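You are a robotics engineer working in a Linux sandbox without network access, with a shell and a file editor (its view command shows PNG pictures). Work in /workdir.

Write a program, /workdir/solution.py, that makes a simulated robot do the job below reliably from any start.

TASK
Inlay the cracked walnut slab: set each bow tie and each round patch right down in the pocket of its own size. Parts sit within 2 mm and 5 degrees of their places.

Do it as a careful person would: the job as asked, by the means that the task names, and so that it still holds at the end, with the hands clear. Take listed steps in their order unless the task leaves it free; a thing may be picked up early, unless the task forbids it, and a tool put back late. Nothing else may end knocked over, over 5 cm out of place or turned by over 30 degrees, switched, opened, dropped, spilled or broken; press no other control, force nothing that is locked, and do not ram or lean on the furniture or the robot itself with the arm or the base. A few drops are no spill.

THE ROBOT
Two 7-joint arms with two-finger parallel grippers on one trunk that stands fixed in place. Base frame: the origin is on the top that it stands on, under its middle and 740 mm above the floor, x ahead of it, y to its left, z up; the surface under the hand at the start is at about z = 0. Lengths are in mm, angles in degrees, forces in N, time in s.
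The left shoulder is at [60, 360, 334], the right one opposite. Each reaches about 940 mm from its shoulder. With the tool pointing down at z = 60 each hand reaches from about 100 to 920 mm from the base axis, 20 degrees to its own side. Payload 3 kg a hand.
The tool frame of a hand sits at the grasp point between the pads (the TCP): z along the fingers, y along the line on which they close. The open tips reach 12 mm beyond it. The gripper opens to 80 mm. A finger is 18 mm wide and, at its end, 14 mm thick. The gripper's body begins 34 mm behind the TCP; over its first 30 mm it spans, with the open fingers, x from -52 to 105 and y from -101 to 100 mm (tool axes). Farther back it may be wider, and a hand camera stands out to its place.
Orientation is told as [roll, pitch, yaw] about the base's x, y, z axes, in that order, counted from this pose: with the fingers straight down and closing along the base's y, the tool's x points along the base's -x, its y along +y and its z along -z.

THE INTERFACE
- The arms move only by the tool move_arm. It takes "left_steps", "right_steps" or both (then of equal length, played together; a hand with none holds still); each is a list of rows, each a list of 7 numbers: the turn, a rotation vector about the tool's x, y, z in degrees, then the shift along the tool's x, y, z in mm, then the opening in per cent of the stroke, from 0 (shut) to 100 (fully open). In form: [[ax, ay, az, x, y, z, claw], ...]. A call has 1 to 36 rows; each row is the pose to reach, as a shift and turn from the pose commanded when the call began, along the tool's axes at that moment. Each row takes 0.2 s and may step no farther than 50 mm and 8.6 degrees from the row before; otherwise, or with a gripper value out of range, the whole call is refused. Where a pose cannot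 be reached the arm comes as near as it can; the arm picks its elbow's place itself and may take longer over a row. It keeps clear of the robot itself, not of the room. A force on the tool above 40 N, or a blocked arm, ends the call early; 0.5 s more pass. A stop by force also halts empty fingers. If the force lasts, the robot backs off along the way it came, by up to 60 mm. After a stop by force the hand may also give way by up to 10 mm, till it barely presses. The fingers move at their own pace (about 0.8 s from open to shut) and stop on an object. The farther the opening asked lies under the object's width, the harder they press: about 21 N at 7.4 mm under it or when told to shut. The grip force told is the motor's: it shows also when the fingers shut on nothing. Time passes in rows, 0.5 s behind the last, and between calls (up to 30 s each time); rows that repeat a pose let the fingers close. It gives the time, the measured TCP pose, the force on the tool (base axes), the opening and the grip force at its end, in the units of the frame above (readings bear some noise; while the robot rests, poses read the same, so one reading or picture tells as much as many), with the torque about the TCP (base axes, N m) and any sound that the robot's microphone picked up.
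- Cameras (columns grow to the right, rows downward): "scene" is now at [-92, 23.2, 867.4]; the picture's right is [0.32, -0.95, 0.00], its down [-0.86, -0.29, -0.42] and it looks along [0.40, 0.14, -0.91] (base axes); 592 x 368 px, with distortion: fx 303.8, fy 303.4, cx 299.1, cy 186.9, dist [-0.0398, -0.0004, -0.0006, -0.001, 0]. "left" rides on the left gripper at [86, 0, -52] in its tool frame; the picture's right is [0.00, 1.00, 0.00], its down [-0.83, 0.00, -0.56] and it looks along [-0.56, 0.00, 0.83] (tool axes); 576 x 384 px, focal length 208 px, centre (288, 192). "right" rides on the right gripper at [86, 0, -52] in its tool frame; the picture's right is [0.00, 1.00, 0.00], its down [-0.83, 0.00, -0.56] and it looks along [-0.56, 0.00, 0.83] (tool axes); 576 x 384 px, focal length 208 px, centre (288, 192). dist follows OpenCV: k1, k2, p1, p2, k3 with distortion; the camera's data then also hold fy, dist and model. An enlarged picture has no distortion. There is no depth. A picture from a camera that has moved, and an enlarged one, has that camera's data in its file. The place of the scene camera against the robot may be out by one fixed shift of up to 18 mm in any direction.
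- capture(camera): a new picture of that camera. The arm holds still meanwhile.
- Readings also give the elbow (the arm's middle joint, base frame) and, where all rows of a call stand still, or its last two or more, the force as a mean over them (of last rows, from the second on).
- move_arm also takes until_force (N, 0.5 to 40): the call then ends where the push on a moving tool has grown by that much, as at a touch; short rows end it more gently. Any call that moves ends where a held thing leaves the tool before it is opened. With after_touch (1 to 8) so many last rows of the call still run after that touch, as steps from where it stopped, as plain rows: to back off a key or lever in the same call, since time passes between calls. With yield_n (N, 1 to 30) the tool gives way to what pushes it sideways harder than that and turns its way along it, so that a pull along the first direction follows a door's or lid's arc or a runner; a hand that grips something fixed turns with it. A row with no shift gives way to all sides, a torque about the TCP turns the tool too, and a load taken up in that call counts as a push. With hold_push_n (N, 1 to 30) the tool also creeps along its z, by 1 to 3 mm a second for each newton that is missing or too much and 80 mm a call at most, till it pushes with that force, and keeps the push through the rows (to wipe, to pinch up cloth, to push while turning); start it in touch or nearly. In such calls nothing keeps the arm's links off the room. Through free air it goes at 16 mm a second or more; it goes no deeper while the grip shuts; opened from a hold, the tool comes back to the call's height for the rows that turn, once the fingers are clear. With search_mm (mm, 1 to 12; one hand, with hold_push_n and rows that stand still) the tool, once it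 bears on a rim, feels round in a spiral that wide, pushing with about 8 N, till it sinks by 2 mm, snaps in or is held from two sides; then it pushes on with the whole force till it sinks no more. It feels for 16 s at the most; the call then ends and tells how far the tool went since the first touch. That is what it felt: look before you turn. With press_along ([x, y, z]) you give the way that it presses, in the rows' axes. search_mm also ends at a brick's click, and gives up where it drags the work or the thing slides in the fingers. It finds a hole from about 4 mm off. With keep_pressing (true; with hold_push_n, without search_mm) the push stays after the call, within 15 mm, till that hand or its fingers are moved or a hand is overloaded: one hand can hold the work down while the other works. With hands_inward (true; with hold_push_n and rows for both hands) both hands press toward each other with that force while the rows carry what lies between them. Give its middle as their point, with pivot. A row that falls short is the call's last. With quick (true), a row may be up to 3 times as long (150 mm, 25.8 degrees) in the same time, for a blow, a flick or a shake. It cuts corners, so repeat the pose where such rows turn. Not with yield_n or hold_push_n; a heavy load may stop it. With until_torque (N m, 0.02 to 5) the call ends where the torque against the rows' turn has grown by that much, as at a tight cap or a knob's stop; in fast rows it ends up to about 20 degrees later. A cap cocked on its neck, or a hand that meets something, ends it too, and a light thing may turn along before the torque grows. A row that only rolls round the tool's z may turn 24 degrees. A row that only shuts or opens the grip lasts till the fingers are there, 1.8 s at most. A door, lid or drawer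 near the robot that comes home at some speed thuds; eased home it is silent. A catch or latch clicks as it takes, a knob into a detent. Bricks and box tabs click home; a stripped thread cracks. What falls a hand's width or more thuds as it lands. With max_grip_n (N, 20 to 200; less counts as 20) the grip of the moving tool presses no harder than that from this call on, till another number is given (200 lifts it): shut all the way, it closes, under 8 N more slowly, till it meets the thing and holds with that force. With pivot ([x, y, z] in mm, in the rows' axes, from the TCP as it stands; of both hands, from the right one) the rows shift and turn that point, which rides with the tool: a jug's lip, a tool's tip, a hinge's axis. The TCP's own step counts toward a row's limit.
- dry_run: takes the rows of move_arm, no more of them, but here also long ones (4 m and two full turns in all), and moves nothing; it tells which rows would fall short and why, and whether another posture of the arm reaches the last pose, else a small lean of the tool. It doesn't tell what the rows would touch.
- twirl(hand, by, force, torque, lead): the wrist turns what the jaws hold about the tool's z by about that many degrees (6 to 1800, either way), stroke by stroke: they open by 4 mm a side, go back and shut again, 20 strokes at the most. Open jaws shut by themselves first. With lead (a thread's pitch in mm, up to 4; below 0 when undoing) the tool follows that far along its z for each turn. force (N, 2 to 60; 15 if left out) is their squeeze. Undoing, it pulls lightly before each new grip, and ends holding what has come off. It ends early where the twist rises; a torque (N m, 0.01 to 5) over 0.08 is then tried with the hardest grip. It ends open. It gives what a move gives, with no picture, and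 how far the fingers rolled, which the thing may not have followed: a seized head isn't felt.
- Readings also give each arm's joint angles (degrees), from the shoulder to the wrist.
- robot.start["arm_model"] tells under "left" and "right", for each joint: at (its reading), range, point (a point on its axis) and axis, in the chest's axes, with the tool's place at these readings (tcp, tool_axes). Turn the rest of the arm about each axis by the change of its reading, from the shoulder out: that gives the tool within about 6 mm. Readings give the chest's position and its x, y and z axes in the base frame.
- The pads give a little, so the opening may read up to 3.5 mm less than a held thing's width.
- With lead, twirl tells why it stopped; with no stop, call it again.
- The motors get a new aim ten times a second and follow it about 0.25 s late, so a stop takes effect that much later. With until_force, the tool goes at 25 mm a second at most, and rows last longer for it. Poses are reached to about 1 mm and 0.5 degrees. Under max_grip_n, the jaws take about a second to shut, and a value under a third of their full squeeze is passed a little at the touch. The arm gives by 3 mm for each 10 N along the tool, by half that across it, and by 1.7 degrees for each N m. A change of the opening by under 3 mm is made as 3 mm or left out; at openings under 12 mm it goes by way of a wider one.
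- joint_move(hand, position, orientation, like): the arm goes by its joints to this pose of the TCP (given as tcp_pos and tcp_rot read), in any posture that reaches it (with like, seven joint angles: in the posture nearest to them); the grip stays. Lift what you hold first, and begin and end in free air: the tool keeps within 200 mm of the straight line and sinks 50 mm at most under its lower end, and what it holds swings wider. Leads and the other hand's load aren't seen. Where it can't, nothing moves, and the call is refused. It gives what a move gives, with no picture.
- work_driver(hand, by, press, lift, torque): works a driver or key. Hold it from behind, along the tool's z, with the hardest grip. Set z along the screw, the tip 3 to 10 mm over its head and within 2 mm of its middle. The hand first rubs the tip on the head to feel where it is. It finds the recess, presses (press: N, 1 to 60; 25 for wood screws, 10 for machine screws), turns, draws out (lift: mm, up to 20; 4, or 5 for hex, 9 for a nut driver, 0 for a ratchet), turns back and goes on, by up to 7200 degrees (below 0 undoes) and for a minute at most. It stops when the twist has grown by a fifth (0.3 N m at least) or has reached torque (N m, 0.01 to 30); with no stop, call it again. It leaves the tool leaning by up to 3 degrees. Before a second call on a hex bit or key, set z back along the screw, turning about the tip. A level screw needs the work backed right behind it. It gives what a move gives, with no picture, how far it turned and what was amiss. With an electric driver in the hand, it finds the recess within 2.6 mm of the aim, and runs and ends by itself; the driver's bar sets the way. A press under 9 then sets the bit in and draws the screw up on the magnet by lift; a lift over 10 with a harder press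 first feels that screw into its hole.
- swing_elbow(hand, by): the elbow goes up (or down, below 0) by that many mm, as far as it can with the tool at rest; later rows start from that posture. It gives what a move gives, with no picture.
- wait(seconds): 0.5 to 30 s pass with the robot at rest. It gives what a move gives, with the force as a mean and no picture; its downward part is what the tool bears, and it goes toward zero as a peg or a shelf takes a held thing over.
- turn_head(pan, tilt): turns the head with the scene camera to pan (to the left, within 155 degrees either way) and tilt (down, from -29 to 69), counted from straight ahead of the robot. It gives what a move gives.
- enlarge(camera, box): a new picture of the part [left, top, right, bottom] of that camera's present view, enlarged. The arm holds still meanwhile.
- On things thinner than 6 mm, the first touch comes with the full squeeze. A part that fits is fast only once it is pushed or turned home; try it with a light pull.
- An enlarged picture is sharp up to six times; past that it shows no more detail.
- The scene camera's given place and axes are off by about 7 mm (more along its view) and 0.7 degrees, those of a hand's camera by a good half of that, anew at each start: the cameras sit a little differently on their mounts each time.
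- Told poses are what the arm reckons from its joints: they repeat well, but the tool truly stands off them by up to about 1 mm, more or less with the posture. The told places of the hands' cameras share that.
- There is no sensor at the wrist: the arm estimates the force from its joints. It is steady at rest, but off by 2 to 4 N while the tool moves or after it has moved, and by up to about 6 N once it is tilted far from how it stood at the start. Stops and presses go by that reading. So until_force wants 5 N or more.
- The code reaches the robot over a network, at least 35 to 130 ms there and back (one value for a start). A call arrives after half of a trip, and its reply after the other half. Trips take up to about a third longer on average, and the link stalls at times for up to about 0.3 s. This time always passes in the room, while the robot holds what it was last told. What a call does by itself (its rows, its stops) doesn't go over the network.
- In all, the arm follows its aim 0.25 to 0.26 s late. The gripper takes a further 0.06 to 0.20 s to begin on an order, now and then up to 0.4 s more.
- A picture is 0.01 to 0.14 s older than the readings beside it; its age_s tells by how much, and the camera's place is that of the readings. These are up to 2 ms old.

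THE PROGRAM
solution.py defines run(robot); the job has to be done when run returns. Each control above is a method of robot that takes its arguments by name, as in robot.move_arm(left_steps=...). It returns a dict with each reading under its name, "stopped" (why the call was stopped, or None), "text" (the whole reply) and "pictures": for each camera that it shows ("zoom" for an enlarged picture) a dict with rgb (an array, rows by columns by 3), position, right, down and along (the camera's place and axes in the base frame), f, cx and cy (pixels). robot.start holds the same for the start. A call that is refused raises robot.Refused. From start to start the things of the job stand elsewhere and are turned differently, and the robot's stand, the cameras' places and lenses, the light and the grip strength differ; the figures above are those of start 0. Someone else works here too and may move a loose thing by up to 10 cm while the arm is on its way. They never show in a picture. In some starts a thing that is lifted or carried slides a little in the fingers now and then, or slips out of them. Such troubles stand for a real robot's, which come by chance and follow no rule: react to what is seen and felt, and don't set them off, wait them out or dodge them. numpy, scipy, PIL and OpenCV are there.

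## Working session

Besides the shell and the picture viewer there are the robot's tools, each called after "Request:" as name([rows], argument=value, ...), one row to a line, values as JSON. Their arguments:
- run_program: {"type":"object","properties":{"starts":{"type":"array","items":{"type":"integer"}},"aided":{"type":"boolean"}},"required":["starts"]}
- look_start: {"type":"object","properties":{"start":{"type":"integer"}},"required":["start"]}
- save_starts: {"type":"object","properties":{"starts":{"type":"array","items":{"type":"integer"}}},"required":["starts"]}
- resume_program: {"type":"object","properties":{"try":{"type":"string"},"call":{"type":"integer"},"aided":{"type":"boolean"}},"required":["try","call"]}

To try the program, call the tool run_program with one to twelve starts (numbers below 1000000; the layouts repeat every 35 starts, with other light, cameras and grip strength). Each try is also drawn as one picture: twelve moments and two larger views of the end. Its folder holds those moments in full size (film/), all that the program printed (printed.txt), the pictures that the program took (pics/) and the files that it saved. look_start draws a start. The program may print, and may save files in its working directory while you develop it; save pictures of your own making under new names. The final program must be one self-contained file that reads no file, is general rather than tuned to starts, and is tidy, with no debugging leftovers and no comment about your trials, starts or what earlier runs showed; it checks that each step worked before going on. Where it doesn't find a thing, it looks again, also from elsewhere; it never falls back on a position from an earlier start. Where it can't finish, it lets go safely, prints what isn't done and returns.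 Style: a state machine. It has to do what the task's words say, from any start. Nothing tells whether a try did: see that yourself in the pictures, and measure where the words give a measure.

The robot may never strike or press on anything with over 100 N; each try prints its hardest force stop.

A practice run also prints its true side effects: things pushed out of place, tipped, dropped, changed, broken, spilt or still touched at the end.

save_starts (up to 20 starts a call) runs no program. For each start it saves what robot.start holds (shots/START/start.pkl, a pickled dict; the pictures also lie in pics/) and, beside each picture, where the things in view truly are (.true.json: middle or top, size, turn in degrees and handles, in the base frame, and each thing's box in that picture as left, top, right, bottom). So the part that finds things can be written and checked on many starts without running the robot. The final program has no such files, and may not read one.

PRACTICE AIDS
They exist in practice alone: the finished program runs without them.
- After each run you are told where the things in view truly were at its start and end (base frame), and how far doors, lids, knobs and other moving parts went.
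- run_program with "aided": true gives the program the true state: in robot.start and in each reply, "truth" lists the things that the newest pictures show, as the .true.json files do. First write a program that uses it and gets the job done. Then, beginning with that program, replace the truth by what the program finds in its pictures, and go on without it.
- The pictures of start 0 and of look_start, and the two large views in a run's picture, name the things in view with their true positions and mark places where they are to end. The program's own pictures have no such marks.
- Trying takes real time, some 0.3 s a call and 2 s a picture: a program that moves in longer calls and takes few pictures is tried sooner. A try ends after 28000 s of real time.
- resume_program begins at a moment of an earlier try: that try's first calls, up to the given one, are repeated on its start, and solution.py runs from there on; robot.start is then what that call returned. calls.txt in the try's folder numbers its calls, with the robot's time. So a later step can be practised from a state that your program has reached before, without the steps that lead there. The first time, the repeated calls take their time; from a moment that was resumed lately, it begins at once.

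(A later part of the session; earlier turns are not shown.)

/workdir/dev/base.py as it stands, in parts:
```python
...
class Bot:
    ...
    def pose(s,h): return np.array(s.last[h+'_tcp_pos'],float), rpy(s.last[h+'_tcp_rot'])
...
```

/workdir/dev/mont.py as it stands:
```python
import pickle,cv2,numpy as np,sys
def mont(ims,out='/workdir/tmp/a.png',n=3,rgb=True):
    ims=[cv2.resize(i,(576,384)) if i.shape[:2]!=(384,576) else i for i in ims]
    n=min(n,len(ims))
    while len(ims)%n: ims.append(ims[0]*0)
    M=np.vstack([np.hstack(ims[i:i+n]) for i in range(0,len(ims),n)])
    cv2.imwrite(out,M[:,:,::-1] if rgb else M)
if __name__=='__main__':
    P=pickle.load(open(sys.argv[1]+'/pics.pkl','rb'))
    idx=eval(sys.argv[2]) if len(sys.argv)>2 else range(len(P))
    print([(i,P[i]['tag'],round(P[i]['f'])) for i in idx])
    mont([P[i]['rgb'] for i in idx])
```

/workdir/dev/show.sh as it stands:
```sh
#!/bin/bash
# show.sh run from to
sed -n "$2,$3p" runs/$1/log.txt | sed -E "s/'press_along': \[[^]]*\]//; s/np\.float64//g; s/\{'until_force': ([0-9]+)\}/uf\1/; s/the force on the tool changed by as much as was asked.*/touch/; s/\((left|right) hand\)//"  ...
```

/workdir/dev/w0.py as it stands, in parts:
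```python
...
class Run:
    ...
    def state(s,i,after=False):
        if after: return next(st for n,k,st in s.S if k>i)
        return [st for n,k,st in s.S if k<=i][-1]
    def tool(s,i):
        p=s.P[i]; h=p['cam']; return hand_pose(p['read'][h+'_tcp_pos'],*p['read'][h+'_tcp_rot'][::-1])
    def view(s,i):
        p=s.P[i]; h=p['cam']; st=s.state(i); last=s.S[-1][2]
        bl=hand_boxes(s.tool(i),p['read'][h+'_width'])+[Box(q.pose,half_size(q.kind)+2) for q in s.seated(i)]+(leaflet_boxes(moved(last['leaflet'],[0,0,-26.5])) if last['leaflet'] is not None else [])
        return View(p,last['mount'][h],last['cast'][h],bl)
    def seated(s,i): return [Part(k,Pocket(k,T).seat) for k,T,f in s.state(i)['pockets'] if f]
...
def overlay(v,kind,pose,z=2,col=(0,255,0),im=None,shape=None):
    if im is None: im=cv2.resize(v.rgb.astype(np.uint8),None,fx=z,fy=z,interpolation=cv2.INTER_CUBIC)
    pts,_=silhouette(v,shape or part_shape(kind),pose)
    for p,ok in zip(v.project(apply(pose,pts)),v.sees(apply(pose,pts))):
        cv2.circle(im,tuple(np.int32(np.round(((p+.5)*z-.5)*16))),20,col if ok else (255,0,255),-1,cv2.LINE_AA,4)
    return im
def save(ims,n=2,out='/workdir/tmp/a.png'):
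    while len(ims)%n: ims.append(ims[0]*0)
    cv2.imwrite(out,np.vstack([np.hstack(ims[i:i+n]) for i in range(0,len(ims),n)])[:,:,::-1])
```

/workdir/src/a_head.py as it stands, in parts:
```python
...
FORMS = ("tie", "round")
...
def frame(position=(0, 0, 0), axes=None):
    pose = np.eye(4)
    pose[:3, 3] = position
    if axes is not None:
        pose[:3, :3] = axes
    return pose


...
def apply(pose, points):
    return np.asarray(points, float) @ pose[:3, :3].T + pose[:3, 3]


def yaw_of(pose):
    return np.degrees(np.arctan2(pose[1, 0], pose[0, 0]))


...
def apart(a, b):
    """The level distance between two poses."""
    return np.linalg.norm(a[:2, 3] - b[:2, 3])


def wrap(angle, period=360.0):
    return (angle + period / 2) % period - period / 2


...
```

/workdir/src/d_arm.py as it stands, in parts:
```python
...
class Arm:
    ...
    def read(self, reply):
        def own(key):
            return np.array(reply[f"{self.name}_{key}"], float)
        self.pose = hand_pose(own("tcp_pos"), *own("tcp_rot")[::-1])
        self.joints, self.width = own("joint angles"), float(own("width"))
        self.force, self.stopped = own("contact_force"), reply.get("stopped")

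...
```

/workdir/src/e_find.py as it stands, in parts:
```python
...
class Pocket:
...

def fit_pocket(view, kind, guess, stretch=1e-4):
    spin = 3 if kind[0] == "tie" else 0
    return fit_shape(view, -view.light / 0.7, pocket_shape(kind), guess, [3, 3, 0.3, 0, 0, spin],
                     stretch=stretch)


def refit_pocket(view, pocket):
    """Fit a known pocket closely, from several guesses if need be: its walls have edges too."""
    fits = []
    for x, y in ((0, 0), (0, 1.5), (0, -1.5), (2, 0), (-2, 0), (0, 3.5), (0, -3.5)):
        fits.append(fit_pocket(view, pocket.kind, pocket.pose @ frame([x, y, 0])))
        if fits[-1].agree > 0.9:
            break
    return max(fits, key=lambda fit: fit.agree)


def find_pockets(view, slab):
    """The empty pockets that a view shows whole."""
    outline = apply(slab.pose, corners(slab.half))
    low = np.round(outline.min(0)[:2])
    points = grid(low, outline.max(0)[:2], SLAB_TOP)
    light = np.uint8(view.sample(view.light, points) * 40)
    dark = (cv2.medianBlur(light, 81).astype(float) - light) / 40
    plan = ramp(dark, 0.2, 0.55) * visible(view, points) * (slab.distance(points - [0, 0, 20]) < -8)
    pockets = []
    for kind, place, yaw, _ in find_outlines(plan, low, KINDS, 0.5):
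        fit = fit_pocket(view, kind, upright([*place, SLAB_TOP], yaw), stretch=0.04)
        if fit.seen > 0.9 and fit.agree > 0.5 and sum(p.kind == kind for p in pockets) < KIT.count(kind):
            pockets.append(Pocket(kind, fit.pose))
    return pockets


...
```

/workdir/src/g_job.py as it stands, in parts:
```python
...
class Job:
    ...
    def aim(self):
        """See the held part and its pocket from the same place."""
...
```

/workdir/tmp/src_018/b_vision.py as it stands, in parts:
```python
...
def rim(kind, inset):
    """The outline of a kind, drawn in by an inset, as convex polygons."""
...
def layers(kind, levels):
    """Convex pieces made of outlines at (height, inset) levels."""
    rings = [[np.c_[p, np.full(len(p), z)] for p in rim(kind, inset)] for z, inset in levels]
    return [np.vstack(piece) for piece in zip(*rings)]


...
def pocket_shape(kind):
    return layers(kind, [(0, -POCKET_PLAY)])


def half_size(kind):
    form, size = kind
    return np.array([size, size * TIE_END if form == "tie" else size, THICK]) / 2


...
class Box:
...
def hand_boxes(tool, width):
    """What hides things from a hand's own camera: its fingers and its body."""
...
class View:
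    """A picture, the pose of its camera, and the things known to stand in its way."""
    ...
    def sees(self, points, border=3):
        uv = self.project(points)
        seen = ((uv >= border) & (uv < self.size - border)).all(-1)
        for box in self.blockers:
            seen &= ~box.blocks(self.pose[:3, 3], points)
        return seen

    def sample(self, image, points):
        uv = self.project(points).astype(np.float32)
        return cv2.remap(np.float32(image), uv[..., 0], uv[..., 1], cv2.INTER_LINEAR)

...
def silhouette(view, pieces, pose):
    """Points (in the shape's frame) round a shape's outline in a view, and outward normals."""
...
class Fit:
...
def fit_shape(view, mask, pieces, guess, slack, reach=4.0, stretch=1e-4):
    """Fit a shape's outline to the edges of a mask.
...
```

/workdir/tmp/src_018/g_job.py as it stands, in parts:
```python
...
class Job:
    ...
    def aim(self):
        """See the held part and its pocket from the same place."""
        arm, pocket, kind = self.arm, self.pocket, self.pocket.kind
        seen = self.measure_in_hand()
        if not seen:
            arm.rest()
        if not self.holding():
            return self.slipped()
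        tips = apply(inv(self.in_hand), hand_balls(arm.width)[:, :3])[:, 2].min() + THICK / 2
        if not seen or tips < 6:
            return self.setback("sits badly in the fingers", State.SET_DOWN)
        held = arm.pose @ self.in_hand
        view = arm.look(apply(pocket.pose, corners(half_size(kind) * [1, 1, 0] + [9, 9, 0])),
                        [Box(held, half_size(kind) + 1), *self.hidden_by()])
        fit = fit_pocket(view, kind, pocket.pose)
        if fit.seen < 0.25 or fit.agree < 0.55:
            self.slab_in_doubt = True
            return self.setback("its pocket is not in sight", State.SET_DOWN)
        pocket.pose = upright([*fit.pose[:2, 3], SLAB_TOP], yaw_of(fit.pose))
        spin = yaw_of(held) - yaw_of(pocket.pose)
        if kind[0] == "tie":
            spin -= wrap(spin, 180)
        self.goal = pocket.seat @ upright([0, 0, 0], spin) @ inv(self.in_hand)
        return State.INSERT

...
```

```bash
cd /workdir && cat > dev/q1.py <<'E'
exec(open('/workdir/dev/w0.py').read())
ims=[]
for d,i in eval(sys.argv[1]):
    R=Run(d); st=R.state(i); v=R.view(i); k=R.tool(i); H=R.state(i,True)['in_hand']
    kind,T=min([(kk,T) for kk,T,f in st['pockets'] if not f],key=lambda p:apart(p[1],k))
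    v.blockers.append(Box(k@H,half_size(kind)+1))
    f=refit_pocket(v,Pocket(kind,T)); print(d,i,round(f.seen,2),round(f.agree,2),f.pose[:3,3].round(1),round(yaw_of(f.pose),1),T[:3,3].round(1))
    ims.append(overlay(v,kind,f.pose,z=1,shape=pocket_shape(kind)))
    m=-v.light/0.7; ims.append(np.dstack([np.uint8(np.clip((m-m.min())/np.ptp(m),0,1)*255)]*3))
save(ims,4)
E
grep -n -B3 "pocket is not in sight" runs/022_start22/log.txt | cut -c1-100; python3 dev/q1.py "[('022_start26',56),('022_start26',63),('022_start26',79),('022_start22',$(grep -B1 'pocket is not in sight' runs/022_start22/log.txt | grep -o 'pic[0-9]*' | tr -d pic))]"
```

```text
545-#382 enlarge right pic64
546-  fit measure_in_hand [366.7 -72.   86.3] -172.7 seen 0.63 agree 0.99 scale 1.0
547-#383 enlarge right pic65
548:48 mm bow tie: its pocket is not in sight
022_start26 56 0.75 0.65 [384.2 -67.4  38.7] 10.4 [384.1 -69.2  39. ]
022_start26 63 0.76 0.66 [384.3 -68.3  38.7] 6.1 [383.8 -67.1  39. ]
022_start26 79 0.75 0.68 [384.4 -68.1  38.7] 6.2 [383.8 -66.8  39. ]
022_start22 65 0.8 0.69 [383.6 -68.7  38.6] 6.2 [382.7 -68.7  39. ]
```

View /workdir/tmp/a.png

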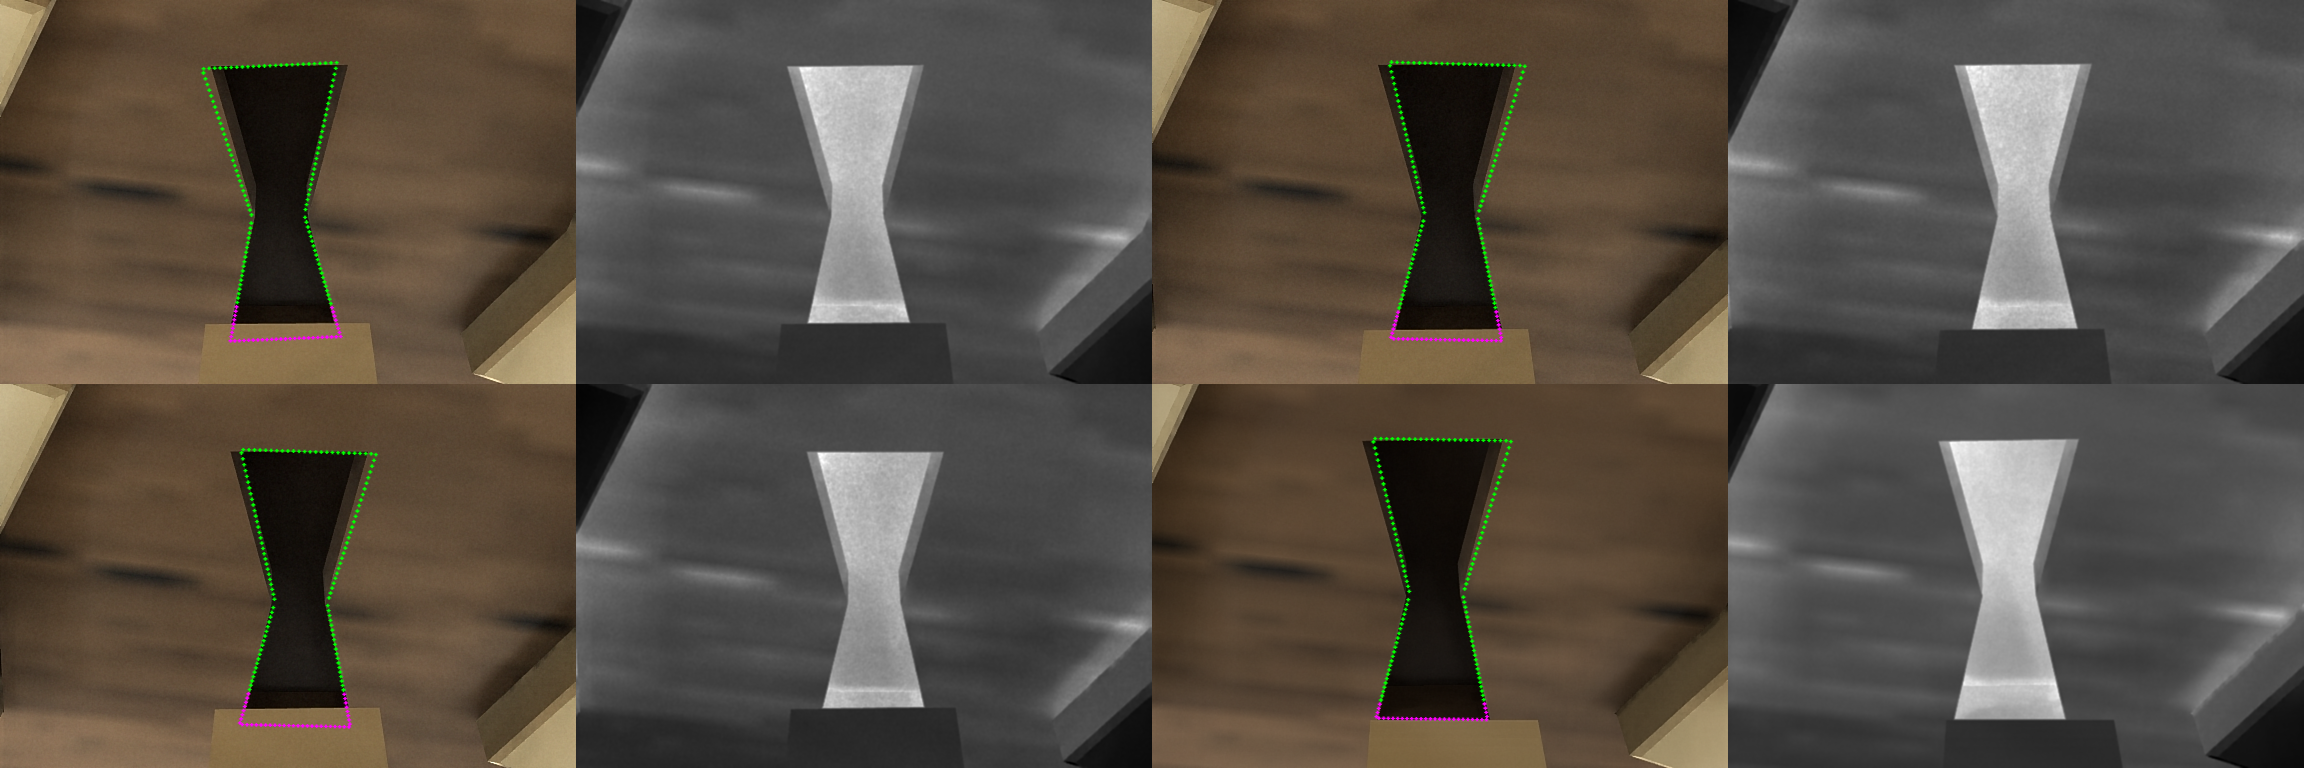

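```bash
cd /workdir && cat > dev/mkaim.py <<'E'
exec(open('/workdir/dev/w0.py').read())
import re
out=[]
for d in sorted(glob.glob('/workdir/runs/018_*')+glob.glob('/workdir/runs/02[2-9]_*')):
    d=d.split('/')[-1]
    try: R=Run(d)
    except Exception: continue
    L=open(f'/workdir/runs/{d}/log.txt').read().split('\n')
    for n,l in enumerate(L):
        if l.startswith('== AIM'):
            P=[]
            for m in L[n+1:]:
                if m.startswith('== '): break
                P+=re.findall(r'pic(\d+)',m)
            if len(P)==2:
                i=int(P[1]); k=R.tool(i); st=R.state(i); H=R.state(i,True)['in_hand']
                if H is None: continue
                kind,T=min([(kk,T) for kk,T,f in st['pockets'] if not f and kk==eval(l[7:])],key=lambda p:apart(p[1],k))
                p=R.P[i]; h=p['cam']; bl=[*hand_boxes(k,p['read'][h+'_width']),Box(k@H,half_size(kind)+1)]+[Box(q.pose,half_size(q.kind)+2) for q in R.seated(i)]
                out.append((d,i,kind,T,{x:p[x] for x in('rgb','position','right','down','along','f','cx','cy')},st['mount'][h],st['cast'][h],[(b.pose,b.half) for b in bl]))
pickle.dump(out,open('/workdir/tmp/aim.pkl','wb')); print(len(out))
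E
python3 dev/mkaim.py; cat > dev/q4.py <<'E'
exec(open('/workdir/dev/w0.py').read())
from multiprocessing import Pool
A=pickle.load(open('/workdir/tmp/aim.pkl','rb'))
YAW={96:[4],84:[-8],72:[7,-5],60:[10,-12],48:[8,-15]}
def level(view,kind,guess):
    ring=np.vstack([np.c_[p,np.zeros(len(p))] for p in rim(kind,-5)]); pts,_=silhouette(view,layers(kind,[(0,-5)]),guess); pts=apply(guess,pts); ok=view.sees(pts)
    return np.median(view.sample(view.light,pts[None,ok]))
M={'log':lambda v,k,g:-v.light/0.7,
   'clip.5':lambda v,k,g:np.minimum((level(v,k,g)-v.light)/0.5,1),
   'clip.35':lambda v,k,g:np.minimum((level(v,k,g)-v.light)/0.35,1),
   'clip.7':lambda v,k,g:np.minimum((level(v,k,g)-v.light)/0.7,1),
   'lin':lambda v,k,g:-np.exp(v.light-level(v,k,g))/0.5,
   'sq':lambda v,k,g:-np.exp(2*(v.light-level(v,k,g)))/0.75}
def one(a):
    d,i,kind,T,p,mount,cast,bl=a; v=View(p,mount,cast,[Box(*b) for b in bl]); r={}
    rng=np.random.default_rng(i); g=T@frame([*rng.uniform(-1.5,1.5,2),0])
    for n,m in M.items():
        f=fit_shape(v,m(v,kind,g),pocket_shape(kind),g,[3,3,.3,0,0,3 if kind[0]=='tie' else 0])
        r[n]=(f.agree,min(abs(wrap(yaw_of(f.pose)-y,180)) for y in YAW[kind[1]]) if kind[0]=='tie' else 0,f.pose[:2,3])
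    return r
with Pool(8) as P: R=P.map(one,A)
for form in FORMS:
  for n in M:
    a=np.array([r[n][:2] for r,x in zip(R,A) if x[2][0]==form]); print(form,n,len(a),'agree',np.percentile(a[:,0],[0,2,5,10,50]).round(2),'yawerr',np.percentile(a[:,1],[50,90,95,98,100]).round(2),[(x[0][4:],x[1]) for r,x in zip(R,A) if x[2][0]==form and (r[n][0]<.75 or r[n][1]>1)][:6])
E
nproc; python3 dev/q4.py
```

```text
278
2
tie log 170 agree [0.56 0.58 0.68 0.9  0.98] yawerr [0.11 0.31 1.78 2.38 2.75] [('start19', 33), ('start29', 59), ('start14', 71), ('start14', 82), ('start14', 86), ('start22', 65)]
tie clip.5 170 agree [0.77 0.88 0.89 0.9  0.95] yawerr [0.1  0.25 0.3  0.35 0.5 ] []
tie clip.35 170 agree [0.66 0.77 0.82 0.84 0.92] yawerr [0.1  0.24 0.3  0.35 0.5 ] [('start11', 34), ('start3', 36), ('start24', 29)]
tie clip.7 170 agree [0.77 0.9  0.91 0.93 0.97] yawerr [0.1  0.24 0.3  0.35 0.5 ] []
tie lin 170 agree [0.8  0.92 0.93 0.94 0.98] yawerr [0.1  0.25 0.29 0.35 0.5 ] []
tie sq 170 agree [0.87 0.9  0.92 0.93 0.97] yawerr [0.1  0.24 0.29 0.35 0.5 ] []
round log 108 agree [0.54 0.6  0.79 0.84 1.  ] yawerr [0. 0. 0. 0. 0.] [('start11', 92), ('start11', 94), ('start11', 99), ('start14', 102)]
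round clip.5 108 agree [0.34 0.57 0.62 0.78 1.  ] yawerr [0. 0. 0. 0. 0.] [('start11', 92), ('start11', 94), ('start11', 99), ('start13', 88), ('start15', 63), ('start3', 70)]
round clip.35 108 agree [0.24 0.48 0.55 0.68 1.  ] yawerr [0. 0. 0. 0. 0.] [('start11', 68), ('start11', 92), ('start11', 94), ('start11', 99), ('start13', 88), ('start13', 92)]
round clip.7 108 agree [0.46 0.6  0.76 0.81 1.  ] yawerr [0. 0. 0. 0. 0.] [('start11', 92), ('start11', 94), ('start11', 99), ('start15', 63), ('start14', 102)]
round lin 108 agree [0.5  0.61 0.81 0.85 1.  ] yawerr [0. 0. 0. 0. 0.] [('start11', 92), ('start11', 94), ('start11', 99), ('start14', 102)]
round sq 108 agree [0.43 0.6  0.73 0.84 1.  ] yawerr [0. 0. 0. 0. 0.] [('start11', 92), ('start11', 94), ('start11', 99), ('start13', 88), ('start15', 63), ('start3', 70)]
```

```bash
cd /workdir && python3 - <<'E'
def sub(f,a,b,n=1):
    p=f'/workdir/src/{f}.py'; s=open(p).read(); assert s.count(a)==n,(f,a,s.count(a)); open(p,'w').write(s.replace(a,b))
s=open('/workdir/src/e_find.py').read()
a=s.index('def fit_pocket('); b=s.index('def find_pockets(')
s=s[:a]+'''def fit_pocket(view, kind, guess, stretch=1e-4):
    """Fit a pocket's rim to where the brightness of the wood round it falls off."""
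    around = apply(guess, silhouette(view, layers(kind, [(0, -5)]), guess)[0])
    around = around[view.sees(around)]
    if not len(around):
        return Fit(guess, 1.0, 0.0, 0.0)
    brightness = np.exp(view.light - np.median(view.sample(view.light, around[None])))
    slack = [3, 3, 0.3, 0, 0, 3 if kind[0] == "tie" else 0]
    return fit_shape(view, -2 * brightness, pocket_shape(kind), guess, slack, stretch=stretch)


'''+s[b:]
open('/workdir/src/e_find.py','w').write(s)
sub('g_job','refit_pocket(view, pocket)','fit_pocket(view, kind, pocket.pose)')
E
cat > dev/q5.py <<'E'
exec(open('/workdir/dev/w0.py').read())
A=pickle.load(open('/workdir/tmp/aim.pkl','rb')); L=[]
for d,i,kind,T,p,mount,cast,bl in A:
    v=View(p,mount,cast,[Box(*b) for b in bl]); f=fit_pocket(v,kind,T); L.append((f.agree,d,i,kind,f))
    if f.agree<.86: L[-1]+=(overlay(v,kind,f.pose,z=1,shape=pocket_shape(kind)),)
L=sorted(L,key=lambda x:x[0])[:9]; print([(round(x[0],2),x[1],x[2]) for x in L]); save([x[5] for x in L if len(x)>5],3)
E
python3 dev/q5.py
```

```text
[(np.float64(0.5), '018_start11', 99), (np.float64(0.58), '018_start11', 92), (np.float64(0.58), '018_start11', 94), (np.float64(0.73), '022_start14', 102), (np.float64(0.79), '022_start34', 63), (np.float64(0.8), '022_start25', 25), (np.float64(0.8), '022_start24', 25), (np.float64(0.81), '018_start19', 90), (np.float64(0.81), '022_start14', 106)]
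```

View /workdir/tmp/a.png

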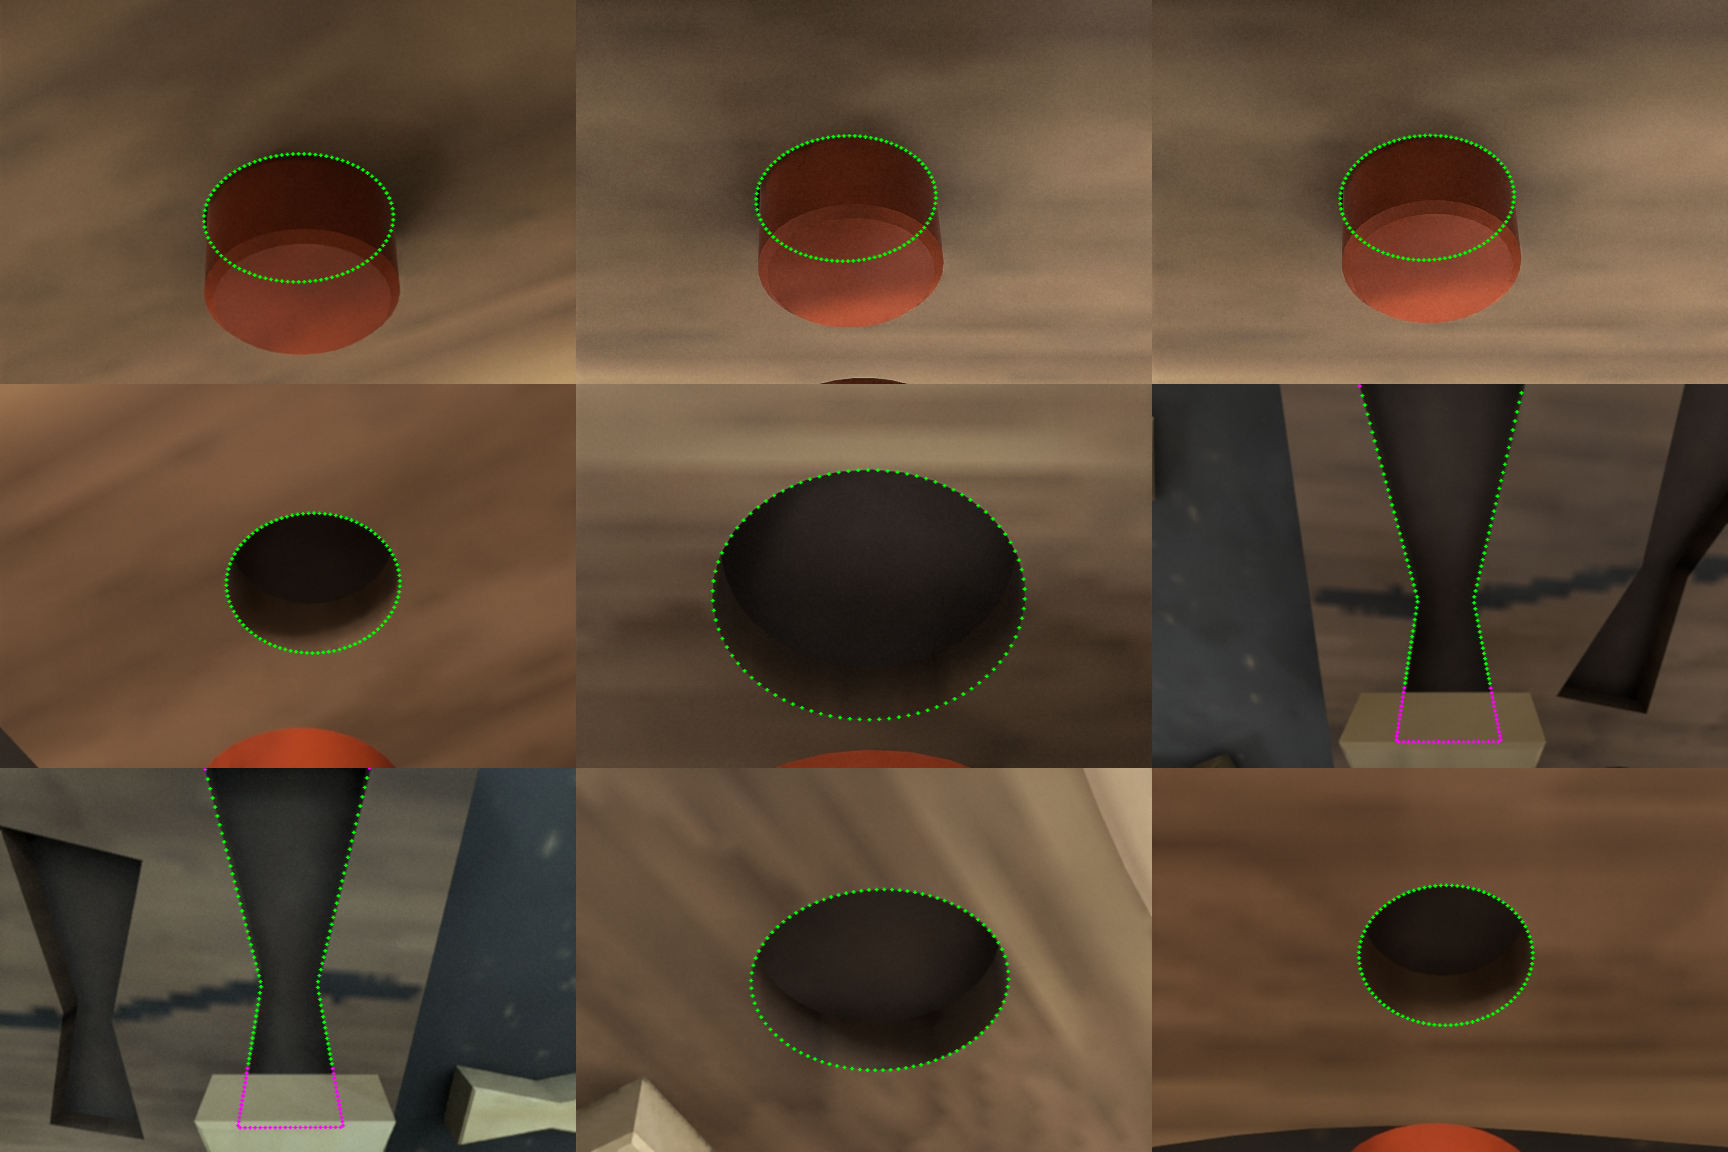

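```bash
cd /workdir && dev/show.sh 022_start24 544 600 175 | grep -v "joint\|wait\|enlarge"; echo; dev/show.sh 022_start25 488 545 175 | grep -v "joint\|wait\|enlarge"
```

```text
== AIM ('tie', 48)
  fit measure_in_hand [371.2 -12.7  86.3] 162.5 seen 0.77 agree 0.85 scale 1.0
  inhand [ 0.3 -2.8 13.2] [ 0.007  0.011 -1.   ]
  pocket [386.7, -15.0, 39.0, -15.0] goal [385.8, -17.5, 52.7, -11.7]
== INSERT ('tie', 48)
#389 t557.0 move_ r  [385.8, -17.3, 81.9] [0.3, 0.3, 168.5] F [-0.7, 1.4, 0.5] w 10.8 q [46, 16, 0, 142, -2, 22, -121] 
#390 t557.8 move_ r  [384.8, -17.4, 70.0] [0.7, 0.5, 168.1] F [-2.3, -1.6, 2.9] w 10.8 q [46, 18, 0, 142, -2, 20, -119] 
#391 t559.2 move_ r uf7 [386.2, -17.4, 62.3] [0.6, 0.5, 168.0] F [-1.6, 0.3, 0.9] w 10.8 q [46, 19, 0, 142, -2, 20, -120] ['stopped in row 4 : touch
#392 t564.5 move_ r {'hold_push_n': 11, , 'search_mm': 3.5} [387.5, -20.6, 62.1] [0.4, 0.6, 167.3] F [-3.8, -1.5, 3.1] w 11.0 q [46, 19, 0, 142, -3, 19, -119] ['the right tool
#394 t566.8 move_ r  [387.4, -20.9, 91.9] [0.4, 0.6, 167.3] F [-0.2, 1.2, 0.1] w 10.8 q [45, 14, 1, 143, -2, 23, -119] 
48 mm bow tie: didn't go in
== CARRY ('tie', 48)
== AIM ('tie', 48)
  fit measure_in_hand [372.  -12.2  87.1] 165.1 seen 0.77 agree 0.84 scale 1.0
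  inhand [ 0.6 -2.7 12.8] [ 0.013  0.007 -1.   ]
  pocket [386.8, -15.3, 39.0, -15.0] goal [385.4, -17.7, 52.3, -11.8]
== INSERT ('tie', 48)
#398 t568.6 move_ r  [385.6, -17.5, 82.1] [0.4, 0.8, 168.3] F [-0.8, 1.1, 2.3] w 10.8 q [47, 16, -1, 142, -2, 22, -120] 
#399 t569.4 move_ r  [384.6, -17.7, 69.5] [0.4, 0.8, 168.3] F [-0.4, 0.8, 3.3] w 10.8 q [47, 18, -1, 142, -2, 20, -120] 
#400 t570.8 move_ r uf7 [385.0, -17.8, 61.8] [0.4, 0.8, 168.3] F [-1.1, -0.2, 2.2] w 10.8 q [47, 19, -1, 142, -2, 19, -120] ['stopped in row 4 : touch
#401 t578.6 move_ r {'hold_push_n': 11, , 'search_mm': 3.5} [383.1, -14.0, 61.6] [0.8, 0.4, 165.4] F [-1.4, -1.0, 4.9] w 10.8 q [47, 19, 0, 141, -2, 20, -116] ['the right tool
#403 t581.1 move_ r  [382.9, -15.0, 91.1] [0.9, 0.3, 165.3] F [-1.1, 1.0, -0.2] w 10.8 q [47, 14, 0, 142, -2, 24, -117] 
48 mm bow tie: didn't go in
== CARRY ('tie', 48)
== AIM ('tie', 48)
  fit measure_in_hand [371.9 -12.6  87.7] 164.7 seen 0.77 agree 0.86 scale 1.0
  inhand [ 0.6 -2.5 12. ] [ 0.02   0.005 -1.   ]
  pocket [387.0, -15.2, 39.0, -14.9] goal [385.8, -17.4, 51.5, -11.5]
== INSERT ('tie', 48)
#407 t582.9 move_ r  [385.3, -18.1, 80.9] [0.2, 1.2, 168.6] F [-1.1, 0.4, 3.1] w 10.8 q [50, 16, -3, 143, -1, 21, -121] 
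#408 t583.7 move_ r  [386.0, -16.5, 68.9] [0.2, 1.3, 168.6] F [-1.3, 0.9, 2.3] w 10.8 q [49, 18, -3, 142, -1, 19, -121] 
#409 t585.1 move_ r uf7 [385.4, -16.7, 61.1] [0.4, 0.9, 168.3] F [1.2, -1.0, 2.4] w 10.8 q [49, 19, -2, 142, -1, 19, -121] ['stopped in row 4 : touch
#410 t591.1 move_ r {'hold_push_n': 11, , 'search_mm': 3.5} [386.5, -16.4, 51.4] [0.0, 0.7, 165.3] F [-0.5, 0.7, 3.3] w 10.8 q [48, 21, -2, 142, 0, 17, -118] ['the right tool 
#412 t593.4 move_ r  [386.5, -16.4, 51.3] [0.0, 0.7, 165.4] F [-0.5, 0.0, 2.4] w 20.8 q [48, 21, -2, 141, 0, 17, -118] 
#413 t594.3 move_ r  [386.5, -16.1, 78.1] [0.0, 0.7, 165.3] F [-1.6, -0.6, -0.6] w 20.8 q [48, 17, -1, 142, -1, 21, -118] 
== PRESS ('tie', 48)
#414 t595.5 move_ r  [386.5, -16.1, 78.0] [0.0, 0.7, 165.3] F [-1.6, -0.6, -0.6] w 0.0 q [48, 17, -1, 142, -1, 21, -118] 
#415 t598.2 move_ r uf8 [386.2, -16.1, 62.4] [0.0, 0.7, 165.3] F [-0.6, 0.1, 2.4] w 0.0 q [48, 19, -1, 142, -1, 19, -118] ['stopped in row 11 : touch
#416 t599.3 move_ r {'hold_push_n': 13, } [386.3, -16.0, 62.3] [-0.1, 0.6, 165.4] F [-3.4, -3.8, 14.8] w 0.0 q [48, 19, -1, 142, -1, 19, -118] 
#417 t600.3 move_ r  [386.2, -15.7, 89.7] [0.0, 0.7, 165.4] F [-1.6, -0.5, 0.3] w 0.0 q [47, 15, -1, 142, -1, 22, -118] 
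== CHOOSE ('tie', 48)
  way left [276.3, 475.5, 23.4, 98.3] tilt 0 cost 184 w 11.7 27.7 taker None
== APPROACH ('tie', 48)

== AIM ('tie', 48)
  fit measure_in_hand [ 397.1 -166.9   86.3] -171.9 seen 0.65 agree 1.0 scale 1.0
  inhand [-0.6 -1.  12.8] [-0.009  0.007 -1.   ]
  pocket [383.0, -168.8, 39.0, 7.9] goal [382.2, -168.0, 52.3, -171.3]
== INSERT ('tie', 48)
#347 t476.1 move_ r  [382.9, -168.5, 82.4] [0.4, -0.5, 9.1] F [1.0, -1.8, 1.3] w 11.6 q [27, 5, 3, 160, -1, 13, 22] 
#348 t476.9 move_ r  [382.2, -167.9, 68.8] [0.4, -0.5, 8.6] F [0.6, -1.4, -0.1] w 11.6 q [23, 8, 7, 160, -4, 11, 25] 
#349 t478.5 move_ r uf7 [381.5, -168.1, 56.6] [0.4, -0.3, 8.6] F [-1.2, 0.9, -0.3] w 11.2 q [23, 11, 6, 160, -6, 9, 26] ['stopped in row 5 : touch
#351 t480.9 move_ r  [382.4, -167.9, 56.8] [0.4, -0.3, 8.6] F [1.3, 0.2, 0.5] w 21.2 q [23, 11, 6, 160, -6, 9, 26] 
#352 t482.1 move_ r  [382.4, -168.1, 82.9] [0.4, -0.4, 8.6] F [0.1, -1.2, 1.2] w 21.2 q [22, 5, 8, 160, -2, 14, 24] 
== PRESS ('tie', 48)
#353 t483.3 move_ r  [382.4, -168.1, 82.8] [0.4, -0.4, 8.5] F [0.1, -1.2, 1.1] w 0.0 q [22, 5, 8, 160, -2, 14, 24] 
#354 t485.9 move_ r uf8 [382.5, -167.9, 68.9] [0.4, -0.4, 8.5] F [0.6, -0.4, 2.3] w 0.0 q [22, 8, 7, 160, -4, 11, 25] ['stopped in row 10 : touch
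#355 t487.1 move_ r {'hold_push_n': 13, } [382.5, -167.8, 64.3] [0.4, -0.4, 8.5] F [1.7, 0.3, 0.9] w 0.0 q [23, 9, 7, 160, -5, 10, 26] 
#356 t488.1 move_ r  [382.0, -168.3, 96.6] [0.4, -0.4, 8.5] F [0.2, -0.7, -1.2] w 0.0 q [21, 2, 9, 161, 0, 16, 22] 
48 mm bow tie: stands 2.3 mm off its seat
== RECOVER ('tie', 48)
#359 t493.5 move_ r  [401.9, -150.6, 280.6] [0.0, 29.9, 45.0] F [-1.1, 0.4, 0.0] w 79.7 q [23, -4, 11, 128, -5, 85, -10] 
  strays [('tie', [384.0, -169.0, 50.0], 557)] leaflet [644.4, -94.4, 26.5, 93.0]
  parts 5 [(35, [291.9, 375.3, 10.4, 0.0]), (30, [251.2, -375.6, 10.3, 0.0]), (25, [414.2, -466.3, 10.4, 0.0]), (20, [436.9, 360.9, 10.4, -0.0]), (20, [343.3, 425.3, 10.4, -0.
== CHOOSE ('tie', 48)
== EXAMINE ('tie', 48)
#377 t521.3 move_ l  [325.4, -109.6, 179.2] [0.1, -15.0, -44.9] F [-1.8, -2.3, 0.7] w 79.7 q [64, 8, -4, 139, -11, 19, 25] 
#382 t531.4 move_ l  [383.4, -169.5, 82.3] [0.0, -0.2, -172.1] F [-2.1, -1.7, 0.4] w 79.7 q [59, 33, -1, 111, 1, 36, -114] 
  strays [] leaflet [644.4, -94.4, 26.5, 93.0]
  parts 5 [(35, [291.9, 375.3, 10.4, 0.0]), (30, [251.2, -375.6, 10.3, 0.0]), (25, [414.2, -466.3, 10.4, 0.0]), (20, [436.9, 360.9, 10.4, -0.0]), (20, [343.3, 425.3, 10.4, -0.
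  cpu 4.0
== PRESS ('tie', 48)
#383 t533.2 move_ l  [382.9, -169.2, 82.0] [0.0, 0.3, -172.1] F [-1.5, -2.3, 0.2] w 0.0 q [60, 33, -1, 112, 0, 35, -114] 
```

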